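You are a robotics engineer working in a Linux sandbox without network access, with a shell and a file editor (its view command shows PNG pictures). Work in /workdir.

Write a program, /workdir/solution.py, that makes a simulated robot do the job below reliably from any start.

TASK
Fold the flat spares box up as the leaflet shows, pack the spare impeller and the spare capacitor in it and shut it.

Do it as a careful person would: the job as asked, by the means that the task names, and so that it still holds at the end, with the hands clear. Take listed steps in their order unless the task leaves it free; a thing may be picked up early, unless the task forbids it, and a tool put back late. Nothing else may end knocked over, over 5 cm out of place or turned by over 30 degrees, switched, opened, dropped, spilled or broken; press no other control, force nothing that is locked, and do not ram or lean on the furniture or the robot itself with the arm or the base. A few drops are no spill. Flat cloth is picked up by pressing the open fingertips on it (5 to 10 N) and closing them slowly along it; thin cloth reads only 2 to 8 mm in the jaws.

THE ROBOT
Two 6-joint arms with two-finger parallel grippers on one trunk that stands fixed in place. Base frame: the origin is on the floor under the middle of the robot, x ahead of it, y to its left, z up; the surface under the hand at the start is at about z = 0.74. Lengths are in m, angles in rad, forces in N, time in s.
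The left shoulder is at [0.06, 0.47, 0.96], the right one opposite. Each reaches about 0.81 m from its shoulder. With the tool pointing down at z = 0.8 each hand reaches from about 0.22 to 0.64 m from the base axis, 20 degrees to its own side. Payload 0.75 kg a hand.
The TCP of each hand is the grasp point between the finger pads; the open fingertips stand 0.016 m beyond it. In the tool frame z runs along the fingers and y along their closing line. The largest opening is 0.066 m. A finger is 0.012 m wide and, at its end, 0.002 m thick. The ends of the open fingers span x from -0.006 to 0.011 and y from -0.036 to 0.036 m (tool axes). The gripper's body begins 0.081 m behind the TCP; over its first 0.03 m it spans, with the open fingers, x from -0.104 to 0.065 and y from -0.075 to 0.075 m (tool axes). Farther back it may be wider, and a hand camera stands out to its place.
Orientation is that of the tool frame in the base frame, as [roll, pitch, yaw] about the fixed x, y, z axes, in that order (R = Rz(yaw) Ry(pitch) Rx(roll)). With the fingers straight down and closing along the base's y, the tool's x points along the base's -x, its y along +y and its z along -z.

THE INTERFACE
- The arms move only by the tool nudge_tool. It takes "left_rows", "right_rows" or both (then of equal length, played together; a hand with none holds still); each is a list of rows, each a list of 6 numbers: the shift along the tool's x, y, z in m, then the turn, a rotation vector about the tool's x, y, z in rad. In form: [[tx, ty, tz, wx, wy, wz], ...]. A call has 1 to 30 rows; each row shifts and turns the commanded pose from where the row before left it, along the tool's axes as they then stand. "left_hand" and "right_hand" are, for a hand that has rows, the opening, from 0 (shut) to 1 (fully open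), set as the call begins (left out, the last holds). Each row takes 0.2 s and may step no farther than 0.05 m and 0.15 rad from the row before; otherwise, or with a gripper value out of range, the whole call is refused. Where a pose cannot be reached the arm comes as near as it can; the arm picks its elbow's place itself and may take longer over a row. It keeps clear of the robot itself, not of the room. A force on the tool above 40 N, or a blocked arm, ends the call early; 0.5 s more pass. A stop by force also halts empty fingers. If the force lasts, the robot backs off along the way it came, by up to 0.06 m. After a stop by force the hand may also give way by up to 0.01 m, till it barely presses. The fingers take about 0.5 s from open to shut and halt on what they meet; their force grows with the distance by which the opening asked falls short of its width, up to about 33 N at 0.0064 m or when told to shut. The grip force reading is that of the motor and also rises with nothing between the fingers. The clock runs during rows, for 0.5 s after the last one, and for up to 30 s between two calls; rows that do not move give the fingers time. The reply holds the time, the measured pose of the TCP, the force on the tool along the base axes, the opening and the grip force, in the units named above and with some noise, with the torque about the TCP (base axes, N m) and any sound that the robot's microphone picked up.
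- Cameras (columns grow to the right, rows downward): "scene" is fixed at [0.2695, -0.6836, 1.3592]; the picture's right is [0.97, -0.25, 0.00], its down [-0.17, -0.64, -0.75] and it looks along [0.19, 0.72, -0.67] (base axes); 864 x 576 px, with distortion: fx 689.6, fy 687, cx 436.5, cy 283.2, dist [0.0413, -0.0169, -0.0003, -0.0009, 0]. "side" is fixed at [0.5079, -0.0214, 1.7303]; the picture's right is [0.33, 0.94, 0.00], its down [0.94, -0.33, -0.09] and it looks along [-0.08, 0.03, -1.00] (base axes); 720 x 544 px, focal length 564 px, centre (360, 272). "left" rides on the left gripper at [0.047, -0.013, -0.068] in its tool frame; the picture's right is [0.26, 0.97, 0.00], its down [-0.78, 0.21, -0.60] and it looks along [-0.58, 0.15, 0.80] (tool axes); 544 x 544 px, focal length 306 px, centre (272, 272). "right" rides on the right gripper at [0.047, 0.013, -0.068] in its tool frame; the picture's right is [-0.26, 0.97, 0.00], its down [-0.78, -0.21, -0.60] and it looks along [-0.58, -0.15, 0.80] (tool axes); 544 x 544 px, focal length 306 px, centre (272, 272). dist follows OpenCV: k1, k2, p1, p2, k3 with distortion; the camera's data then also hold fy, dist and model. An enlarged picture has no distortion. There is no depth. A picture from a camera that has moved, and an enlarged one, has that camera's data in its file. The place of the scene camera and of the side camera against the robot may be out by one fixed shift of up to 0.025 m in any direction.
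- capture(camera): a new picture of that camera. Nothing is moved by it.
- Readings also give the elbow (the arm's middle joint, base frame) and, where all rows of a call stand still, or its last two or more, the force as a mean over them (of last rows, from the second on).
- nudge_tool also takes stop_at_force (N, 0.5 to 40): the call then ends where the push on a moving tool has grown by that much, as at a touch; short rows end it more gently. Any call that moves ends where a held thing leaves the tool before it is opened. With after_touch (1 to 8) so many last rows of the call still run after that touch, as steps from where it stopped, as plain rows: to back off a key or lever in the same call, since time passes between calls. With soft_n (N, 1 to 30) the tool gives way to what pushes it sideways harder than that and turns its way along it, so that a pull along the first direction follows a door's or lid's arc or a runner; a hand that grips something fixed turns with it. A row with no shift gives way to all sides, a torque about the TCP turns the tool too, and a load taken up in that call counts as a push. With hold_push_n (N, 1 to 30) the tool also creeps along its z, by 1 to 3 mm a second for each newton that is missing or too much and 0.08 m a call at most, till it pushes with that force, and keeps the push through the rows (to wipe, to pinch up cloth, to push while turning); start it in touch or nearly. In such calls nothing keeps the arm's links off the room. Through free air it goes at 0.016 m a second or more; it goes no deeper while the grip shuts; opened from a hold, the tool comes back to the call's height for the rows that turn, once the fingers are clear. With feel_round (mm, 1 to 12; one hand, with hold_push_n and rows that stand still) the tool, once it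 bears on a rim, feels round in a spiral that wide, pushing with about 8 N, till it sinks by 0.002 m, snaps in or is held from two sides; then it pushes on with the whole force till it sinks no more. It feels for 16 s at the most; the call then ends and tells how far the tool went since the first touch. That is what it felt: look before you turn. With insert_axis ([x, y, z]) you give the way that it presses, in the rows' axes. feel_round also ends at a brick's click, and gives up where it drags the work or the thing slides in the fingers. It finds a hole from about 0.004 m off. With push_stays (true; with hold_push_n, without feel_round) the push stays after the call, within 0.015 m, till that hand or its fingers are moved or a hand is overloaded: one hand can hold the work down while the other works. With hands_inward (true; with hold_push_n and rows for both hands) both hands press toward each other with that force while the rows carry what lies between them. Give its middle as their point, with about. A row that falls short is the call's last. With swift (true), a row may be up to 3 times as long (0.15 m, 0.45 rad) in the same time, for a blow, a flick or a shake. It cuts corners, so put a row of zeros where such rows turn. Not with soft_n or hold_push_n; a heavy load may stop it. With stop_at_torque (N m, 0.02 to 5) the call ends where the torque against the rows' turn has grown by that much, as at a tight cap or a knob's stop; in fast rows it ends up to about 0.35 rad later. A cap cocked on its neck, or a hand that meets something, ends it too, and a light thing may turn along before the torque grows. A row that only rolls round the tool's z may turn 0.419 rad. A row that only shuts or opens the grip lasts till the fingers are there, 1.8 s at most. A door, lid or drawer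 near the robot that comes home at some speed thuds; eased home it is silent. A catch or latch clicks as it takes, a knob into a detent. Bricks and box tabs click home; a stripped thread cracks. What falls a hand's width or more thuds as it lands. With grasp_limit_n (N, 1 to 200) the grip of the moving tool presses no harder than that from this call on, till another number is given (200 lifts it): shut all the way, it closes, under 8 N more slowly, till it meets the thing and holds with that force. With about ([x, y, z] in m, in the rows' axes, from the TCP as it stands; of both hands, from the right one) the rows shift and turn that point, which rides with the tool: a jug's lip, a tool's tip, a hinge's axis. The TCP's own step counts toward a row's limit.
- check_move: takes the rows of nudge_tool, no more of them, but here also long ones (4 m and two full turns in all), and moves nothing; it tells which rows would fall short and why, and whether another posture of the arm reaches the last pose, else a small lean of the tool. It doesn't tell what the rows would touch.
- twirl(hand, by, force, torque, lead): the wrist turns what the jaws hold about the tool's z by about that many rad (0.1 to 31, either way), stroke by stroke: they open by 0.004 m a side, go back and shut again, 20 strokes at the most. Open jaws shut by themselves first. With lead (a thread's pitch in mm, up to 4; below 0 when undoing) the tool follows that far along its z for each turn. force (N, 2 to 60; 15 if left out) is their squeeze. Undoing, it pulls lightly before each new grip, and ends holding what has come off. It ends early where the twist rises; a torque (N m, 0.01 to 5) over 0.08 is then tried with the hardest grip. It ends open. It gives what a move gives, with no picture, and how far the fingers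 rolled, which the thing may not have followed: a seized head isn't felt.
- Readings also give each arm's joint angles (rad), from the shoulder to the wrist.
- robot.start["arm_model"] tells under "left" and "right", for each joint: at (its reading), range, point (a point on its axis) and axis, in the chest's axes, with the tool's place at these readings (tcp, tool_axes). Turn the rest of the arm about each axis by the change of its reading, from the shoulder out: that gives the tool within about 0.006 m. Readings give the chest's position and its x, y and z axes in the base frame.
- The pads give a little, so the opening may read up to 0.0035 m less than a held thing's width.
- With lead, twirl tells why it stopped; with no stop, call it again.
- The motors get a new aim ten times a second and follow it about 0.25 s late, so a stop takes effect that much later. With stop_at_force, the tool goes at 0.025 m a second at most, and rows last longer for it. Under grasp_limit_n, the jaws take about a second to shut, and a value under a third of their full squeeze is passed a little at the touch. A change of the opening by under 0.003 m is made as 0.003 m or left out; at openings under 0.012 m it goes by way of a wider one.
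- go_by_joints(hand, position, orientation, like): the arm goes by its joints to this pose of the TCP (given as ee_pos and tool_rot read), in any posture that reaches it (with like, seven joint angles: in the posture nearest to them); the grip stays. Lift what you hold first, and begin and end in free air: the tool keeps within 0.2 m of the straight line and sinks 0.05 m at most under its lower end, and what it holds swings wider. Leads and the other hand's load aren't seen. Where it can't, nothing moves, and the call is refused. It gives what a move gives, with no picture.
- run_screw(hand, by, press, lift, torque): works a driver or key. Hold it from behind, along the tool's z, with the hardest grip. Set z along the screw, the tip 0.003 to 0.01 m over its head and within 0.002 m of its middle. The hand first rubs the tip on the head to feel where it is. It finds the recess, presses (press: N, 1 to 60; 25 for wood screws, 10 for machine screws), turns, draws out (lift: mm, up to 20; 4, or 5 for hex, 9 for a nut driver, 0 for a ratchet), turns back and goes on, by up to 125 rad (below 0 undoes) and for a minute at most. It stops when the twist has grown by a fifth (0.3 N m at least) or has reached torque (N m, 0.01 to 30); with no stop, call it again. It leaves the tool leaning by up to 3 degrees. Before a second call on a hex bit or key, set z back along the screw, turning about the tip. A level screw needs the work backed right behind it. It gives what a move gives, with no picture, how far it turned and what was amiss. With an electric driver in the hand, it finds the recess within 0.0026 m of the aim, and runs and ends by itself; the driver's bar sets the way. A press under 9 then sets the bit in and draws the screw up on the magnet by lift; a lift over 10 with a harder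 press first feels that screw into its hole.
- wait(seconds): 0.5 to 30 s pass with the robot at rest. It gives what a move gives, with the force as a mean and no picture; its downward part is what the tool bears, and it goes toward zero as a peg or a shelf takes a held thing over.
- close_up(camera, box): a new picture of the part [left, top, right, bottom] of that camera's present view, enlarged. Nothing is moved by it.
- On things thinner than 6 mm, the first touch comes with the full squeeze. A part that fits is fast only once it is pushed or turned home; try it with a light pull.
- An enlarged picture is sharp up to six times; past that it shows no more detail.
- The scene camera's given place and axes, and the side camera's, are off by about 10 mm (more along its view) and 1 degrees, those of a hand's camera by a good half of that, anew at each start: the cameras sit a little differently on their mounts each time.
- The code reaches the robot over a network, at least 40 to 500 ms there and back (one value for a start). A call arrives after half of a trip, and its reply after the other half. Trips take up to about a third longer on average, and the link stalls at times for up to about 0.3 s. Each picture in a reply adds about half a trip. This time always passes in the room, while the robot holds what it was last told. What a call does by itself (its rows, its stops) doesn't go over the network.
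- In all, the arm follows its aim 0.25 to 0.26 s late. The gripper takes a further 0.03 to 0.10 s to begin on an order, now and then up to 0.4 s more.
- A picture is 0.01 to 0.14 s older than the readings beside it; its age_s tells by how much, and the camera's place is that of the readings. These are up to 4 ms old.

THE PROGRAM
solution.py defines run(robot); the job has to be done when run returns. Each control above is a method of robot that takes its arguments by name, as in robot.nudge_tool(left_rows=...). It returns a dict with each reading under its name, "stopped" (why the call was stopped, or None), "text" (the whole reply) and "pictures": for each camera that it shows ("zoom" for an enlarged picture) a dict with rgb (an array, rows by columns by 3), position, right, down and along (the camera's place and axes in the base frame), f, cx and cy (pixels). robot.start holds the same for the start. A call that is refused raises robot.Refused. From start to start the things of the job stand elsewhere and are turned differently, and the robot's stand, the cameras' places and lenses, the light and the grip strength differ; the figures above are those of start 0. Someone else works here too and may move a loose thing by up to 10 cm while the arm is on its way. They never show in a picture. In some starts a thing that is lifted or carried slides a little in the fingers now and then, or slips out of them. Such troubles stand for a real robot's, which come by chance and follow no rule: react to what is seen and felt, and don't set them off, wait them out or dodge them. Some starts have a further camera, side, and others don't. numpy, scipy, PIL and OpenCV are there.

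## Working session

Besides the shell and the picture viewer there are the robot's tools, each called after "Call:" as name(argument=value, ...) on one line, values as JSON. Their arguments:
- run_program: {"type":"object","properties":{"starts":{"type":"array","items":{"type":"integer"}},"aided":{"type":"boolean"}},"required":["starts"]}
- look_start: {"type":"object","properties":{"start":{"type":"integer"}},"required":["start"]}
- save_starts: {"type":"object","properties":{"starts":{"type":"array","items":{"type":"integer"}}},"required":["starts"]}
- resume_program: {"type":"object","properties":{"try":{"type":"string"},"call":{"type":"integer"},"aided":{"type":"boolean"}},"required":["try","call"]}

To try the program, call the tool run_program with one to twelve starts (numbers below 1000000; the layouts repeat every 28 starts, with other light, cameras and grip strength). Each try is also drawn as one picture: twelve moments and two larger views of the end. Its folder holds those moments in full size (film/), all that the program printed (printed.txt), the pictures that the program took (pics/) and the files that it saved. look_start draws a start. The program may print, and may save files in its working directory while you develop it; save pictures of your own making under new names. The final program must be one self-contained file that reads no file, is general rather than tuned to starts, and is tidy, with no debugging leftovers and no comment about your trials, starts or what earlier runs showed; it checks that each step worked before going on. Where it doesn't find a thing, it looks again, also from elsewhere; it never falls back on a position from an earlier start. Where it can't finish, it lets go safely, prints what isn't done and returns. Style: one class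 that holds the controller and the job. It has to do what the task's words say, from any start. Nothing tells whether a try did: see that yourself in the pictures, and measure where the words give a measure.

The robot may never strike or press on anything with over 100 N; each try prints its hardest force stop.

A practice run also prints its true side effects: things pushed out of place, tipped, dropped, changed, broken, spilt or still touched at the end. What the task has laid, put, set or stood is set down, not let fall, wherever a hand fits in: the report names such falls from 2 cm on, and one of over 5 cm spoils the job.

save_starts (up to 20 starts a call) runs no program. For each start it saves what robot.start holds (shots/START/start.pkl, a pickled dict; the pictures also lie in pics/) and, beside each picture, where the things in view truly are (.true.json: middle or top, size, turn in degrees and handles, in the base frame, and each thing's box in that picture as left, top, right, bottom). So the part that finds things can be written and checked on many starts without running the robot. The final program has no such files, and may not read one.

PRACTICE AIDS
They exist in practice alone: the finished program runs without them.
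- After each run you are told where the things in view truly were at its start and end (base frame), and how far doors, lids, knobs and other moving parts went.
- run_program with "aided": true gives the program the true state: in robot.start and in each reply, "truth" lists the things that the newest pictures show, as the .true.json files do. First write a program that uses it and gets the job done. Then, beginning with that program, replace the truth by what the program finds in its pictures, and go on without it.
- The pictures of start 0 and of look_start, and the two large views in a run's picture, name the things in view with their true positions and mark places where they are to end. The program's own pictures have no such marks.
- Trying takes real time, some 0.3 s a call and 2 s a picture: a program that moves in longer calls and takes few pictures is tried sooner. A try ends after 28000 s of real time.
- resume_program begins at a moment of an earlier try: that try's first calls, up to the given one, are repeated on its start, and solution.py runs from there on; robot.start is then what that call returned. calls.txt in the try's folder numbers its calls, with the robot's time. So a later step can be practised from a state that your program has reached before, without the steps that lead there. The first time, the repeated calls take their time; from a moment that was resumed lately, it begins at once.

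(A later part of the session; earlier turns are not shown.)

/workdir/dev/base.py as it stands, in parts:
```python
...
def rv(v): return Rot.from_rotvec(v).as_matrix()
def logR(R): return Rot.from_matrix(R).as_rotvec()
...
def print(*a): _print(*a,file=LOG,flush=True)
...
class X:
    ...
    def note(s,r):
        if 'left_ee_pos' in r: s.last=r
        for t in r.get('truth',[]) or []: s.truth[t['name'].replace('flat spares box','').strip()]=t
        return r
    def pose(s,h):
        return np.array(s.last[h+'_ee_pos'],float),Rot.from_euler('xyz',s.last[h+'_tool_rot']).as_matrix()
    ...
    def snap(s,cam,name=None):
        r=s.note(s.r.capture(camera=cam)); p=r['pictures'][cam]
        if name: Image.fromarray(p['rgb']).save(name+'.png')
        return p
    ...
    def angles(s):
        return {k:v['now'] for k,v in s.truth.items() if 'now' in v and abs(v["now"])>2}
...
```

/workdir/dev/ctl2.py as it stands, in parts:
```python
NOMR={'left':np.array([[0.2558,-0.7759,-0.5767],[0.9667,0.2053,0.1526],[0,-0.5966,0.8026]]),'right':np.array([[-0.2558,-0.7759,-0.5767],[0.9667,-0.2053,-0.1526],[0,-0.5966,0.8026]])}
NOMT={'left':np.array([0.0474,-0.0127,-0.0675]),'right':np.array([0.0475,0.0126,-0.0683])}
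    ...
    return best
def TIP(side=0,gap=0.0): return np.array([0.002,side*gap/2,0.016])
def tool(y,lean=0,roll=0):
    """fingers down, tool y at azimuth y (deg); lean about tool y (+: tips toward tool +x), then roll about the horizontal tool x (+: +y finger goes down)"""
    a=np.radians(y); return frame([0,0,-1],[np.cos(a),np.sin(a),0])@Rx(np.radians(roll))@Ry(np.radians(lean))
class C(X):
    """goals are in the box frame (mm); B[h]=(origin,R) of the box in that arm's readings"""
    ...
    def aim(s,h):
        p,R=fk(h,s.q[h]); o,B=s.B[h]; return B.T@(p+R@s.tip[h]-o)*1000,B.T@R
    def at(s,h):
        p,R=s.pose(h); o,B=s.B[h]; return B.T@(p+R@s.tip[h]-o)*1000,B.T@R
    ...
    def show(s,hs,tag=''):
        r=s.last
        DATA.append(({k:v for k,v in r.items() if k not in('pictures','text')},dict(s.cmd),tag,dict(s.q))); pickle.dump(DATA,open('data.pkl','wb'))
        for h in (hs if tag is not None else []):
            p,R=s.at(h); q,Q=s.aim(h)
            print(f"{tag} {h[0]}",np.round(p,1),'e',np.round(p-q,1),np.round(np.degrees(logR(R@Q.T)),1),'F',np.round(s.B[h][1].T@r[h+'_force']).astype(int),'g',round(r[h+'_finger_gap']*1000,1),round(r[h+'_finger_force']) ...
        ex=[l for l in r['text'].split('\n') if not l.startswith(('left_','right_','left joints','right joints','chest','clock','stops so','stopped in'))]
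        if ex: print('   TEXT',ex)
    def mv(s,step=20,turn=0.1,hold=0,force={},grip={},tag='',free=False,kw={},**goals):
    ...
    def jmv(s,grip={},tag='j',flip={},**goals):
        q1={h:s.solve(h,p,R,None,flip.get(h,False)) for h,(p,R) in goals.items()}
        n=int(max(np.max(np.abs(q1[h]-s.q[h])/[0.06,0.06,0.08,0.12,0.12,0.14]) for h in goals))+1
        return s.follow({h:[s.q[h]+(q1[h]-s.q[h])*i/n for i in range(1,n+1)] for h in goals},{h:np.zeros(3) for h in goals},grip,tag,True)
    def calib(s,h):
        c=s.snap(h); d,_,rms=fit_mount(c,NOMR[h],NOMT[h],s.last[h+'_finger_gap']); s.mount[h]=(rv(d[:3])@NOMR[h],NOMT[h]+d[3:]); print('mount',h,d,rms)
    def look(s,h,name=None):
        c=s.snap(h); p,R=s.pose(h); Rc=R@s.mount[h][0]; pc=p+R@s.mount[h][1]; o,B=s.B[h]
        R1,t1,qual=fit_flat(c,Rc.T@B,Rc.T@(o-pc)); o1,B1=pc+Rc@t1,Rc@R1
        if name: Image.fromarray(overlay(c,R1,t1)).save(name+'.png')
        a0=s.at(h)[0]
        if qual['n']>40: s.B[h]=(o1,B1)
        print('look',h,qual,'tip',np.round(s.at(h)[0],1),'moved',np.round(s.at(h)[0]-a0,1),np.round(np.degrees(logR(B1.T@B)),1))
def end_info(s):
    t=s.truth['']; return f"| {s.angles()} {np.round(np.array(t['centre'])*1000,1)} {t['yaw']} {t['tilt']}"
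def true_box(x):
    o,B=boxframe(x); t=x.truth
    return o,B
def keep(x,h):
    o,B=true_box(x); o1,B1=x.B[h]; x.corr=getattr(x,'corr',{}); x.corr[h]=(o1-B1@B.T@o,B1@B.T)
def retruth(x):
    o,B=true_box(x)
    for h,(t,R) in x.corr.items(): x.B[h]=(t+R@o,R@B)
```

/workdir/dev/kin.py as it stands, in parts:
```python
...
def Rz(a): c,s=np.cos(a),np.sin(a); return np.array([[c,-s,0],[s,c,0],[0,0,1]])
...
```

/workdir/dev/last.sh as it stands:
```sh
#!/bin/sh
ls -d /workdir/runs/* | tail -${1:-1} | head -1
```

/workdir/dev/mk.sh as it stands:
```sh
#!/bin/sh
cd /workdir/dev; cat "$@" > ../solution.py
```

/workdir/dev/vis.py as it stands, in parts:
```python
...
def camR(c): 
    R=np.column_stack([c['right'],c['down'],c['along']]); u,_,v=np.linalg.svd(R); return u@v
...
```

View /workdir/tmp/m.png

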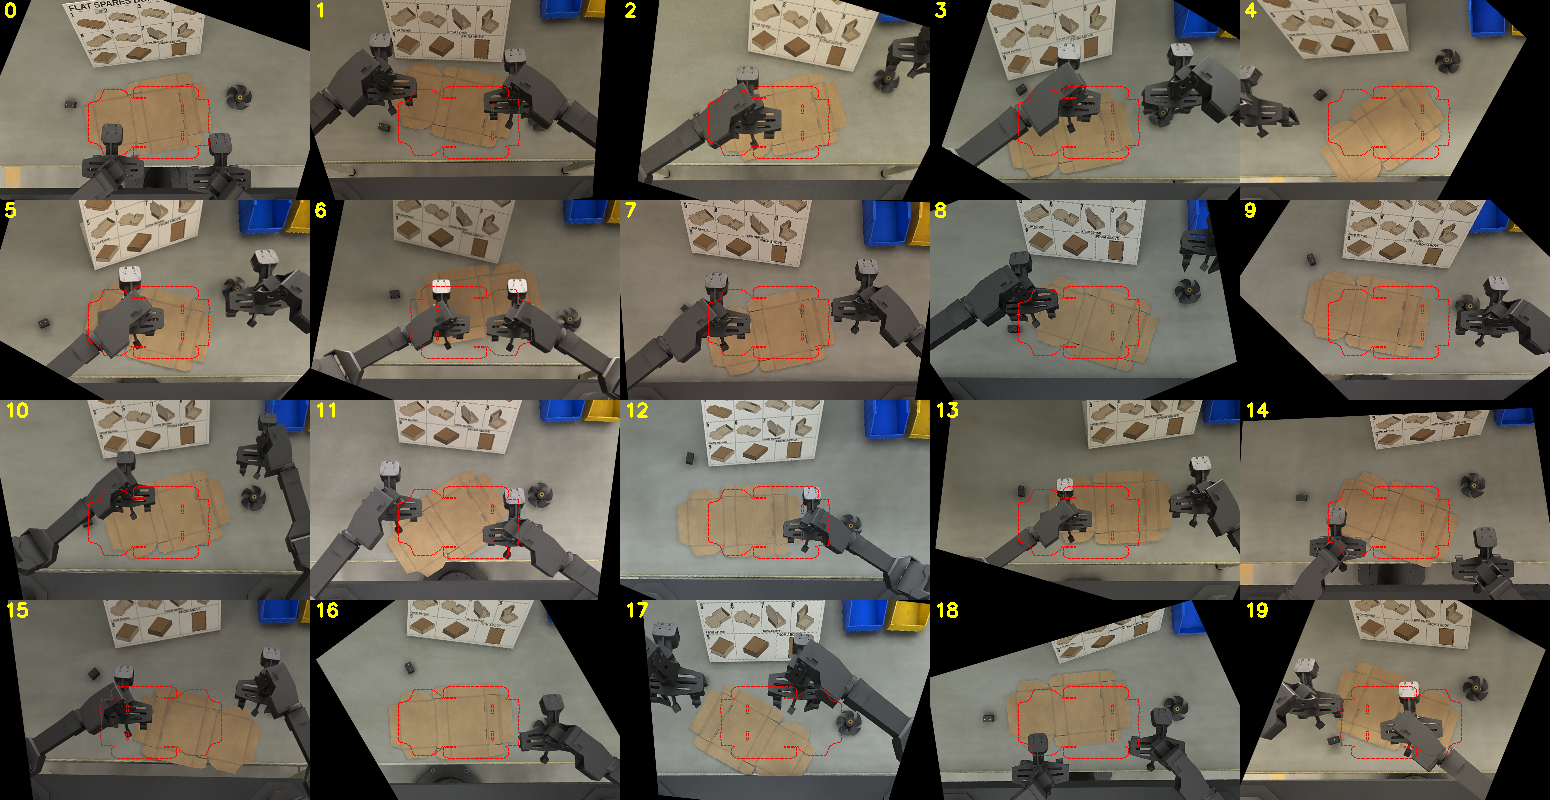

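```bash
cd /workdir/dev; python3 - <<'E'
s=open('ctl2.py').read()
s=s.replace("c=s.snap(h); p,R=s.pose(h); Rc=R@s.mount[h][0]; pc=p+R@s.mount[h][1]; o,B=s.B[h]","c=s.snap(h); R=camR(c)@NOMR[h].T; p=np.array(c['position'])-R@NOMT[h]; Rc=R@s.mount[h][0]; pc=p+R@s.mount[h][1]; o,B=s.B[h]")
s=s.replace("print('look',h,qual,'tip',np.round(s.at(h)[0],1),'moved',np.round(s.at(h)[0]-a0,1),np.round(np.degrees(logR(B1.T@B)),1))","keep(s,h)\n        if name or qual['n']<60 or qual['share']<0.7: print('look',h,qual['n'],qual['share'],'moved',np.round(s.at(h)[0]-a0,1),np.round(np.degrees(logR(B1.T@B)),1))")
s=s.replace("def TIP(side=0,gap=0.0): return np.array([0.002,side*gap/2,0.016])","def TIP(side=0,gap=0.0,lean=0): return np.array([0.002-0.005*np.sign(lean),side*gap/2,0.016])")
s=s.replace("return f\"| {s.angles()} {np.round(np.array(t['centre'])*1000,1)} {t['yaw']} {t['tilt']}\"","A=s.angles(); old=getattr(s,'oldA',{}); s.oldA=A; ch=' '.join(f\"{''.join(w[0] for w in k.split())}={A.get(k,0):.0f}\" for k in {**A,**old} if abs(A.get(k,0)-old.get(k,0))>1)\n    return f\"| {ch} @{[int(v*1000) for v in t['centre']]} {t['yaw']:.0f} {t['tilt']}\"")
s=s.replace("print(f\"{tag} {h[0]}\",np.round(p,1),'e',np.round(p-q,1),np.round(np.degrees(logR(R@Q.T)),1),'F',np.round(s.B[h][1].T@r[h+'_force']).astype(int),'g'","print(f\"{tag} {h[0]}\",np.round(p).astype(int),'e',np.round(p-q).astype(int),round(np.degrees(np.linalg.norm(logR(R@Q.T))),1),'F',np.round(s.B[h][1].T@r[h+'_force']).astype(int),'g'")
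open('ctl2.py','w').write(s)
E
cat > sk.py <<'E'
def gap(x,h): return x.last[h+'_finger_gap']
def drag(x,goal=(0.41,-0.05,0.0)):
    spot={'right':np.array([0,-115.,0]),'left':np.array([0,190.,0])}; R={'right':tool(180,-15),'left':tool(0,-15)}
    for h in H: x.tip[h]=TIP(0,0,-1)
    x.jmv(grip={h:66 for h in H},**{h:(spot[h]+[0,0,70],R[h]) for h in H},tag=None)
    for h in H:
        if h not in x.mount: x.calib(h)
        x.look(h)
    x.mv(grip={h:0 for h in H},free=True,**{h:(spot[h]+[0,0,14],None) for h in H},tag=None)
    x.mv(step=4,force={h:[0,0,-6] for h in H},**{h:(spot[h]+[0,0,3],None) for h in H},tag='press')
    o,B=true_box(x); t=B.T@(np.array([*goal[:2],.74])-o)*1000; a=goal[2]-np.arctan2(B[1,0],B[0,0])
    x.mv(step=8,**{h:[(t*k+Rz(a*k)@spot[h]+[0,0,3],R[h]) for k in np.linspace(0,1,5)[1:]] for h in H},tag='drag')
    x.mv(step=5,force={h:[0,0,0] for h in H},**{h:(x.aim(h)[0]+[0,0,12],None) for h in H},tag=None)
    x.mv(free=True,grip={h:66 for h in H},**{h:(x.aim(h)[0]+[0,0,70],None) for h in H},tag='up')
    retruth(x)
def fold(x,h,P,o,L,yaz,lean=0,over=46):
    P=np.array([*P,0.]); o=np.array([*o,0.]); ax=np.cross(o,[0,0,1]); R0=tool(yaz,lean); sg=-np.sign(R0[:,1]@o)
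    def R(a): return rv(ax*np.radians(a))@R0
    def pt(d,z): return P+o*d+[0,0,z]
    g=L+10; x.tip[h]=TIP(sg,g/1000,lean)
    x.mv(**{h:(pt(-2,70),R(-6))},free=True,grip={h:g},tag=None)
    x.mv(**{h:(pt(-2,25),R(-6))},free=True,tag=None); x.look(h)
    x.mv(**{h:(pt(-2,11),R(-6))},free=True,step=5,tag=None)
    x.mv(**{h:(pt(-2,5.5),None)},step=3,force={h:[0,0,-2]},tag='land')
    x.mv(**{h:(pt(-14,5.5),None)},step=3,tag='slide')
    x.mv(**{h:(pt(-14,3),R(-3.2))},step=1,hold=1,force={h:[0,0,-15]},tag='press')
    for k in range(4):
        x.mv(**{h:(None,None)},hold=3,grip={h:0},kw={'grasp_limit_n':9.5},tag='close')
        if gap(x,h)<0.012: break
        x.tip[h]=TIP(sg,gap(x,h),lean)
        for a in (2,25,46): x.mv(**{h:(None,R(a))},turn=0.012 if a<5 else 0.05,tag='roll')
        x.tip[h]=TIP(sg,gap(x,h),lean)
        if gap(x,h)<0.012: break
        x.mv(**{h:(None,R(26))},turn=0.08,tag='back')
        p=x.aim(h)[0]; x.tip[h]=TIP(sg,(g+2)/1000,lean)
        x.mv(**{h:(p,None)},grip={h:g+2},step=2,hold=1,tag='open')
        x.mv(**{h:(p,R(0))},turn=0.08,tag='back')
    x.tip[h]=TIP(0,0,lean)
    x.mv(**{h:(None,R(over))},turn=0.06,force={h:[0,0,-2]},tag='over')
    x.note(x.r.wait(seconds=10)); x.show([h],'wait')
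    x.mv(**{h:(None,R(-12))},turn=0.08,force={h:[0,0,0]},tag='back')
    x.mv(**{h:(None,None)},hold=3,grip={h:30},tag='open')
    x.mv(**{h:(x.aim(h)[0]+o*12+[0,0,80],R(0))},tag='up'); retruth(x)
E
cat > e11.py <<'E'
def run(robot):
    x=C(robot); drag(x)
    x.mv(left=([0,330,200],None),tag=None,free=True)
    fold(x,'right',(-96.5,-50),(-1,0),47.5,180,0)
    fold(x,'right',(96.5,-50),(1,0),47.5,180,-12)
E
./mk.sh base.py kin.py vis.py fing.py ctl2.py sk.py e11.py
```

```text
(no output)
```

Call:
run_program(starts=[0], aided=true)

```text
start 0: the program crashed; ended at 60 s after 29 calls; force stops 0; side effects: none; picture: runs/021_start0/film.png
truly, at the start (base frame, m): flat spares box middle [0.456, -0.031, 0.741], turned 10.0 degrees; spare impeller middle [0.522, -0.322, 0.752], turned 36.0 degrees; flat spares box inside top [0.456, -0.029, 0.743], turned 10.0 degrees; spare capacitor middle [0.493, 0.332, 0.752], turned 87.0 degrees; flat spares box left lid wing middle [0.315, 0.146, 0.741], turned to 0.0 degrees (shut 90.0, open 0.0); flat spares box left back ear middle [0.321, 0.047, 0.741], turned to 0.0 degrees (shut 90.0, open 0.0); flat spares box lid middle [0.424, 0.161, 0.741], turned to 0.0 degrees (shut 90.0, open 0.0); flat spares box back wall middle [0.439, 0.068, 0.741], turned to -0.0 degrees (shut 90.0, open 0.0); flat spares box left front ear middle [0.355, -0.152, 0.741], turned to -0.0 degrees (shut 90.0, open 0.0); flat spares box left side middle [0.338, -0.051, 0.741], turned to 0.0 degrees (shut 90.0, open 0.0); flat spares box lid flap middle [0.409, 0.251, 0.741], turned to 0.0 degrees (shut 90.0, open 0.0); flat spares box front wall middle [0.473, -0.13, 0.741], turned to -0.0 degrees (shut 90.0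, open 0.0); flat spares box wall top middle [0.477, -0.157, 0.741], turned to -0.0 degrees (shut 90.0, open 0.0); flat spares box inner wall middle [0.482, -0.183, 0.741], turned to 0.0 degrees (shut 90.0, open 0.0); flat spares box right lid wing middle [0.531, 0.183, 0.741], turned to 0.0 degrees (shut 90.0, open 0.0); flat spares box right back ear middle [0.558, 0.087, 0.741], turned to 0.0 degrees (shut 90.0, open 0.0)
truly, at the end (base frame, m): flat spares box middle [0.423, -0.045, 0.742], turned 3.0 degrees; spare impeller middle [0.522, -0.322, 0.752], turned 36.0 degrees; flat spares box inside top [0.423, -0.043, 0.743], turned 3.0 degrees; spare capacitor middle [0.493, 0.332, 0.752], turned 87.0 degrees; flat spares box left side middle [0.303, -0.052, 0.744], turned to 5.1 degrees (shut 90.0, open 0.0); flat spares box left front ear middle [0.309, -0.154, 0.744], turned to 0.0 degrees (shut 90.0, open 0.0); flat spares box front wall middle [0.429, -0.145, 0.742], turned to 0.0 degrees (shut 90.0, open 0.0); flat spares box wall top middle [0.43, -0.172, 0.742], turned to 0.5 degrees (shut 90.0, open 0.0); flat spares box left back ear middle [0.298, 0.047, 0.744], turned to 0.0 degrees (shut 90.0, open 0.0); flat spares box inner wall middle [0.432, -0.198, 0.742], turned to -0.0 degrees (shut 90.0, open 0.0); flat spares box back wall middle [0.417, 0.055, 0.741], turned to -0.0 degrees (shut 90.0, open 0.0); flat spares box lid flap middle [0.406, 0.24, 0.742], turned to 0.1 degrees (shut 90.0, open 0.0); flat spares box lid middle [0.412, 0.15, 0.741], turned to 0.0 degrees (shut 90.0, open 0.0); flat spares box right side middle [0.543, -0.038, 0.742], turned to 0.0 degrees (shut 90.0, open 0.0); flat spares box right front ear middle [0.549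, -0.14, 0.742], turned to 0.0 degrees (shut 90.0, open 0.0); flat spares box left lid wing middle [0.302, 0.146, 0.742], turned to 0.1 degrees (shut 90.0, open 0.0)
truly, parts that move: flat spares box left lid wing turns from 90 (shut) to 0 (open) degrees: 0 at the start, 0 to 0.1 on the way, 0.1 at the end; flat spares box left back ear turns from 90 (shut) to 0 (open) degrees: 0 at the start, 0 to 0 on the way, 0 at the end; flat spares box lid turns from 90 (shut) to 0 (open) degrees: 0 at the start, 0 to 0 on the way, 0 at the end; flat spares box back wall turns from 90 (shut) to 0 (open) degrees: -0 at the start, -0 to -0 on the way, -0 at the end; flat spares box left front ear turns from 90 (shut) to 0 (open) degrees: -0 at the start, -0 to -0 on the way, 0 at the end; flat spares box left side turns from 90 (shut) to 0 (open) degrees: 0 at the start, 0 to 6.2 on the way, 5.1 at the end; flat spares box lid flap turns from 90 (shut) to 0 (open) degrees: 0 at the start, 0 to 0.1 on the way, 0.1 at the end; flat spares box front wall turns from 90 (shut) to 0 (open) degrees: -0 at the start, -0.1 to -0 on the way, 0 at the end
Traceback (most recent call last):
  File "solution.py", line 389, in run
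    fold(x,'right',(96.5,-50),(1,0),47.5,180,-12)
    ~~~~^^^^^^^^^^^^^^^^^^^^^^^^^^^^^^^^^^^^^^^^^
  File "solution.py", line 362, in fold
    x.mv(**{h:(pt(-2,70),R(-6))},free=True,grip={h:g},tag=None)
    ~~~~^^^^^^^^^^^^^^^^^^^^^^^^^^^^^^^^^^^^^^^^^^^^^^^^^^^^^^^
  File "solution.py", line 313, in mv
    near[h]=s.solve(h,p+(p1-p)*i/n,R@rv(w*i/n),near[h]); qs[h].append(near[h])
            ~~~~~~~^^^^^^^^^^^^^^^^^^^^^^^^^^^^^^^^^^^^
  File "solution.py", line 263, in solve
    return ik(h,p,R,flip) if near is None else ikn(h,p,R,near)
                                               ~~~^^^^^^^^^^^^
  File "solution.py", line 242, in ikn
    if q is None: raise RuntimeError(f'out of reach {h} {p}')
                  ^^^^^^^^^^^^^^^^^^^^^^^^^^^^^^^^^^^^^^^^^^^
RuntimeError: out of reach right [ 0.5458 -0.078   0.8334]
```

```bash
cd /workdir; d=$(dev/last.sh); cat $d/log.txt | cut -c1-330 | tail -n +3
```

```text
press l [  1 188   3] e [ 1 -2  0] 0.5 F [-7  9 11] g 0.0 26 |  @[456, -31, 741] 10 0
press r [  -3 -116    3] e [-3 -1  0] 0.6 F [-8 -6 16] g 0.0 26 |  @[456, -31, 741] 10 0
drag l [-12 178   4] e [4 2 1] 0.9 F [-4  7  4] g 0.0 26 |  @[432, -42, 742] 5 0
drag r [ -64 -125    6] e [ 4 -1  3] 0.4 F [11  4  2] g 0.0 26 |  @[432, -42, 742] 5 0
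up l [-16 179  80] e [-1  3 -5] 0.7 F [ 0  1 -6] g 66.1 0 |  @[429, -42, 742] 5 0
up r [ -70 -125   84] e [-1 -1 -1] 0.8 F [-2  0 -6] g 66.1 0 |  @[429, -42, 742] 5 0
land r [-93 -51   7] e [ 1 -1  1] 0.4 F [ 0 -1 13] g 57.0 0 |  @[429, -42, 742] 5 0
slide r [-88 -49   6] e [-5  1  1] 0.7 F [-7 -8  4] g 57.8 3 |  @[429, -42, 742] 5 0
press r [-87 -50   3] e [-5  0  0] 0.8 F [-9 -8 18] g 57.0 0 |  @[429, -42, 741] 5 0
close r [-87 -50   3] e [-4  0  0] 0.8 F [-5 -4 20] g 56.6 8 |  @[429, -42, 741] 5 0
roll r [-86 -51   2] e [-3 -1 -1] 0.5 F [ -9 -10  19] g 56.2 8 | ls=6 @[429, -42, 741] 5 0
roll r [-83 -55  -4] e [ 0 -5 -7] 0.7 F [-5 -6  8] g 39.9 0 | ls=5 @[427, -43, 741] 4 0
roll r [-87 -59 -13] e [ -4  -9 -16] 2.5 F [-2 -3  3] g 0.0 26 |  @[423, -45, 742] 3 0
over r [-107  -55   10] e [ -4  -5 -13] 2.3 F [-5 -4  0] g 0.0 26 |  @[423, -45, 742] 3 0
wait r [-106  -54   12] e [ -3  -4 -12] 2.0 F [-1  0  0] g 0.0 26 |  @[423, -45, 742] 3 0
back r [-105  -49   22] e [-2  1 -2] 0.4 F [ 6  9 -5] g 0.0 26 |  @[423, -45, 742] 3 0
open r [-104  -49   22] e [-2  1 -2] 0.2 F [ 5  7 -5] g 30.0 0 |  @[423, -45, 742] 3 0
up r [-116  -51  100] e [-2 -1 -3] 0.3 F [-1  0 -6] g 30.0 0 |  @[423, -45, 742] 3 0
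```

```bash
cd /workdir/dev; python3 - <<'E'
s=open('sk.py').read()
s=s.replace("[0,0,-6] for","[0,0,-11] for")
a=s.index("def fold")
s=s[:a]+'''def fold(x,h,P,o,L,yaz,lean=0,over=46):
    P=np.array([*P,0.]); o=np.array([*o,0.]); ax=np.cross(o,[0,0,1]); R0=tool(yaz,lean); sg=-np.sign(R0[:,1]@o)
    def R(a): return rv(ax*np.radians(a))@R0
    def pt(d,z): return P+o*d+[0,0,z]
    def width(g,a=None,**kw):
        p=x.aim(h)[0]; x.tip[h]=TIP(sg,g/1000,lean); x.mv(**{h:(p,None if a is None else R(a))},grip={h:g},**kw)
    g=L+18.5; x.tip[h]=TIP(sg,g/1000,lean); print('fold',P,o)
    x.jmv(**{h:(pt(-12,80),R(-4))},grip={h:g},tag=None)
    x.mv(**{h:(pt(-12,25),R(-4))},free=True,tag=None); x.look(h)
    x.mv(**{h:(pt(-12,10),R(-4))},free=True,step=5,tag=None)
    x.mv(**{h:(pt(-12,3),None)},step=3,hold=1,force={h:[0,0,-14]},tag='press')
    width(L+9,-3,step=2,tag='near')
    for k,top in enumerate((4,46,46,46)):
        x.mv(**{h:(None,None)},hold=2,grip={h:0},kw={'grasp_limit_n':9.5},tag='close')
        if gap(x,h)<0.012: break
        x.tip[h]=TIP(sg,gap(x,h),lean)
        if k==0: x.mv(**{h:(None,R(top))},turn=0.015,tag='roll')
        else:
            for a in (12,28,top): x.mv(**{h:(None,R(a))},turn=0.05,tag='roll')
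        x.tip[h]=TIP(sg,gap(x,h),lean)
        if gap(x,h)<0.012: break
        if k: x.mv(**{h:(None,R(28))},turn=0.08,tag='back')
        width(L+14,step=2,hold=1,tag='open')
        x.mv(**{h:(None,R(-2))},turn=0.08,tag='back')
    x.tip[h]=TIP(0,0,lean)
    x.mv(**{h:(None,R(over))},turn=0.06,force={h:[0,0,-2]},tag='over')
    x.mv(**{h:(None,R(-12))},turn=0.08,force={h:[0,0,0]},tag='back')
    x.mv(**{h:(None,None)},hold=3,grip={h:30},tag='open')
    x.mv(**{h:(x.aim(h)[0]+o*12+[0,0,80],R(0))},tag='up'); retruth(x)
'''
open('sk.py','w').write(s)
E
cat > e11.py <<'E'
def run(robot):
    x=C(robot); drag(x)
    x.mv(left=([0,330,200],None),tag=None,free=True)
    fold(x,'right',(-96.5,-50),(-1,0),47.5,180,0)
    fold(x,'right',(96.5,-50),(1,0),47.5,180,-20)
    x.mv(right=([0,-200,200],None),tag=None,free=True)
    fold(x,'left',(0,266.5),(0,1),38.5,90,0)
E
./mk.sh base.py kin.py vis.py fing.py ctl2.py sk.py e11.py
```

```text
(no output)
```

Call:
run_program(starts=[0], aided=true)

```text
start 0: the program crashed; ended at 94 s after 46 calls; force stops 0; side effects: sp box right side is still touched; picture: runs/022_start0/film.png
truly, at the start (base frame, m): flat spares box middle [0.456, -0.031, 0.741], turned 10.0 degrees; spare impeller middle [0.522, -0.322, 0.752], turned 36.0 degrees; flat spares box inside top [0.456, -0.029, 0.743], turned 10.0 degrees; spare capacitor middle [0.493, 0.332, 0.752], turned 87.0 degrees; flat spares box left lid wing middle [0.315, 0.146, 0.741], turned to 0.0 degrees (shut 90.0, open 0.0); flat spares box left back ear middle [0.321, 0.047, 0.741], turned to 0.0 degrees (shut 90.0, open 0.0); flat spares box lid middle [0.424, 0.161, 0.741], turned to 0.0 degrees (shut 90.0, open 0.0); flat spares box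 back wall middle [0.439, 0.068, 0.741], turned to -0.0 degrees (shut 90.0, open 0.0); flat spares box left front ear middle [0.355, -0.152, 0.741], turned to -0.0 degrees (shut 90.0, open 0.0); flat spares box left side middle [0.338, -0.051, 0.741], turned to 0.0 degrees (shut 90.0, open 0.0); flat spares box lid flap middle [0.409, 0.251, 0.741], turned to 0.0 degrees (shut 90.0, open 0.0); flat spares box front wall middle [0.473, -0.13, 0.741], turned to -0.0 degrees (shut 90.0, open 0.0); flat spares box wall top middle [0.477, -0.157, 0.741], turned to -0.0 degrees (shut 90.0, open 0.0); flat spares box inner wall middle [0.482, -0.183, 0.741], turned to 0.0 degrees (shut 90.0, open 0.0); flat spares box right lid wing middle [0.531, 0.183, 0.741], turned to 0.0 degrees (shut 90.0, open 0.0); flat spares box right back ear middle [0.558, 0.087, 0.741], turned to 0.0 degrees (shut 90.0, open 0.0)
truly, at the end (base frame, m): flat spares box middle [0.448, -0.055, 0.741], turned 2.0 degrees; spare impeller middle [0.522, -0.322, 0.752], turned 36.0 degrees; flat spares box inside top [0.448, -0.053, 0.743], turned 2.0 degrees; spare capacitor middle [0.493, 0.332, 0.752], turned 87.0 degrees; flat spares box right front ear middle [0.571, -0.154, 0.742], turned to 0.1 degrees (shut 90.0, open 0.0); flat spares box right side middle [0.568, -0.052, 0.741], turned to -0.0 degrees (shut 90.0, open 0.0); flat spares box front wall middle [0.451, -0.155, 0.742], turned to 0.0 degrees (shut 90.0, open 0.0); flat spares box wall top middle [0.451, -0.182, 0.742], turned to 0.6 degrees (shut 90.0, open 0.0); flat spares box inner wall middle [0.452, -0.209, 0.742], turned to -0.0 degrees (shut 90.0, open 0.0); flat spares box right back ear middle [0.565, 0.048, 0.742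], turned to 0.5 degrees (shut 90.0, open 0.0); flat spares box back wall middle [0.445, 0.045, 0.742], turned to -0.0 degrees (shut 90.0, open 0.0); flat spares box left front ear middle [0.331, -0.161, 0.742], turned to 0.0 degrees (shut 90.0, open 0.0); flat spares box left side middle [0.328, -0.059, 0.742], turned to 0.0 degrees (shut 90.0, open 0.0); flat spares box lid flap middle [0.439, 0.231, 0.742], turned to 0.1 degrees (shut 90.0, open 0.0); flat spares box right lid wing middle [0.552, 0.146, 0.742], turned to 0.2 degrees (shut 90.0, open 0.0); flat spares box left back ear middle [0.325, 0.041, 0.742], turned to 0.2 degrees (shut 90.0, open 0.0)
truly, parts that move: flat spares box left lid wing turns from 90 (shut) to 0 (open) degrees: 0 at the start, 0 to 0.2 on the way, 0.2 at the end; flat spares box left back ear turns from 90 (shut) to 0 (open) degrees: 0 at the start, 0 to 0.2 on the way, 0.2 at the end; flat spares box lid turns from 90 (shut) to 0 (open) degrees: 0 at the start, 0 to 0 on the way, 0 at the end; flat spares box back wall turns from 90 (shut) to 0 (open) degrees: -0 at the start, -0 to -0 on the way, -0 at the end; flat spares box left front ear turns from 90 (shut) to 0 (open) degrees: -0 at the start, -0 to -0 on the way, 0 at the end; flat spares box left side turns from 90 (shut) to 0 (open) degrees: 0 at the start, 0 to 14.6 on the way, 0 at the end; flat spares box lid flap turns from 90 (shut) to 0 (open) degrees: 0 at the start, 0 to 0.1 on the way, 0.1 at the end; flat spares box front wall turns from 90 (shut) to 0 (open) degrees: -0 at the start, -0.1 to 0.1 on the way, 0 at the end
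Traceback (most recent call last):
  File "solution.py", line 390, in run
    fold(x,'right',(96.5,-50),(1,0),47.5,180,-20)
    ~~~~^^^^^^^^^^^^^^^^^^^^^^^^^^^^^^^^^^^^^^^^^
  File "solution.py", line 383, in fold
    x.mv(**{h:(None,R(-12))},turn=0.08,force={h:[0,0,0]},tag='back')
    ~~~~^^^^^^^^^^^^^^^^^^^^^^^^^^^^^^^^^^^^^^^^^^^^^^^^^^^^^^^^^^^^
  File "solution.py", line 313, in mv
    near[h]=s.solve(h,p+(p1-p)*i/n,R@rv(w*i/n),near[h]); qs[h].append(near[h])
            ~~~~~~~^^^^^^^^^^^^^^^^^^^^^^^^^^^^^^^^^^^^
  File "solution.py", line 263, in solve
    return ik(h,p,R,flip) if near is None else ikn(h,p,R,near)
                                               ~~~^^^^^^^^^^^^
  File "solution.py", line 242, in ikn
    if q is None: raise RuntimeError(f'out of reach {h} {p}')
                  ^^^^^^^^^^^^^^^^^^^^^^^^^^^^^^^^^^^^^^^^^^^
RuntimeError: out of reach right [ 0.5523 -0.0889  0.7707]
```

```bash
cd /workdir; d=$(dev/last.sh); cat $d/log.txt | cut -c1-330 | tail -n +5
```

```text
drag l [-10 180   4] e [5 3 1] 0.9 F [1 5 7] g 0.0 26 |  @[432, -45, 742] 4 0
drag r [ -63 -127    6] e [ 6 -3  3] 0.8 F [13  2  5] g 0.0 27 |  @[432, -45, 742] 4 0
up l [-16 179  80] e [ 0  2 -5] 0.6 F [ 0  0 -7] g 66.1 0 |  @[427, -45, 742] 4 0
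up r [ -71 -124   83] e [-2  0 -2] 0.6 F [ 0  0 -6] g 66.1 0 |  @[427, -45, 742] 4 0
fold [-96.5 -50.    0. ] [-1.  0.  0.]
press r [-85 -52   5] e [ 0 -2  2] 0.3 F [ 1  0 27] g 66.1 0 |  @[427, -45, 742] 4 0
near r [-90 -50   3] e [-6  0  0] 0.6 F [-11 -10  19] g 55.1 0 |  @[430, -44, 742] 3 0
close r [-87 -50   3] e [-3  0  0] 0.6 F [-5 -4 19] g 50.2 9 |  @[431, -43, 742] 3 0
roll r [-90 -51   2] e [-2 -1 -1] 0.4 F [-7 -7 16] g 50.2 9 | ls=8 @[431, -43, 741] 3 0
open r [-87 -50   2] e [1 0 0] 0.5 F [7 5 5] g 61.2 0 | ls=0 @[433, -42, 741] 4 0
back r [-87 -49   3] e [0 1 0] 0.5 F [6 8 4] g 61.6 1 |  @[433, -42, 741] 4 0
close r [-90 -49   3] e [-2  1  1] 0.5 F [1 1 3] g 44.5 7 |  @[430, -44, 741] 3 0
roll r [-97 -53   2] e [-1 -3 -1] 0.6 F [-6 -7 16] g 43.3 9 | ls=15 @[429, -44, 741] 3 0
roll r [-99 -56  -8] e [ -3  -6 -10] 1.0 F [-4 -3  3] g 12.5 0 | ls=0 @[423, -47, 741] 2 0
roll r [-100  -58  -11] e [ -4  -8 -14] 1.8 F [-10  -9   4] g 0.0 26 |  @[423, -47, 741] 2 0
over r [-116  -54    7] e [ -5  -4 -11] 1.7 F [-2 -2 -1] g 0.0 26 |  @[423, -47, 741] 2 0
back r [-115  -49   17] e [-3  1 -2] 0.3 F [ 5  8 -4] g 0.0 26 |  @[423, -47, 741] 2 0
open r [-114  -49   17] e [-3  1 -1] 0.3 F [ 4  5 -4] g 30.0 0 |  @[423, -47, 741] 2 0
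up r [-126  -51   97] e [-3 -1 -2] 0.8 F [-1 -1 -5] g 30.0 0 |  @[423, -47, 741] 2 0
fold [ 96.5 -50.    0. ] [1. 0. 0.]
press r [ 85 -50   4] e [0 0 1] 0.7 F [-16 -12  19] g 65.0 0 |  @[423, -47, 741] 2 0
near r [ 86 -52   3] e [ 2 -2  0] 0.8 F [16  9  8] g 55.1 0 |  @[420, -47, 741] 1 0
close r [ 86 -53   4] e [ 2 -3  1] 1.0 F [17  8  8] g 38.4 7 |  @[415, -46, 742] 0 0
roll r [ 91 -51   4] e [-2 -1  1] 0.8 F [ 7  4 12] g 21.7 2 |  @[418, -46, 742] 1 0
open r [ 96 -49   4] e [-6  1  1] 1.0 F [-18 -10  19] g 62.3 3 |  @[417, -40, 742] -1 0
back r [ 97 -49   4] e [-4  1  0] 0.9 F [-16  -9  16] g 60.0 0 |  @[419, -40, 741] -1 0
close r [ 97 -49   4] e [-5  1  0] 1.6 F [-8 -3 17] g 36.5 8 |  @[427, -42, 742] 0 0
roll r [110 -47   4] e [-5  3  2] 0.7 F [ 5  5 11] g 25.5 1 |  @[431, -42, 742] 1 0
roll r [108 -45   0] e [-6  5 -3] 1.0 F [7 9 5] g 0.0 0 |  @[441, -46, 742] 2 0
roll r [110 -53  -8] e [ -4  -3 -10] 1.2 F [-1  0  9] g 0.0 0 |  @[447, -55, 742] 2 0
over r [123 -53   6] e [ -4  -3 -10] 1.1 F [-1 -2  3] g 0.0 0 |  @[448, -55, 741] 2 0
```

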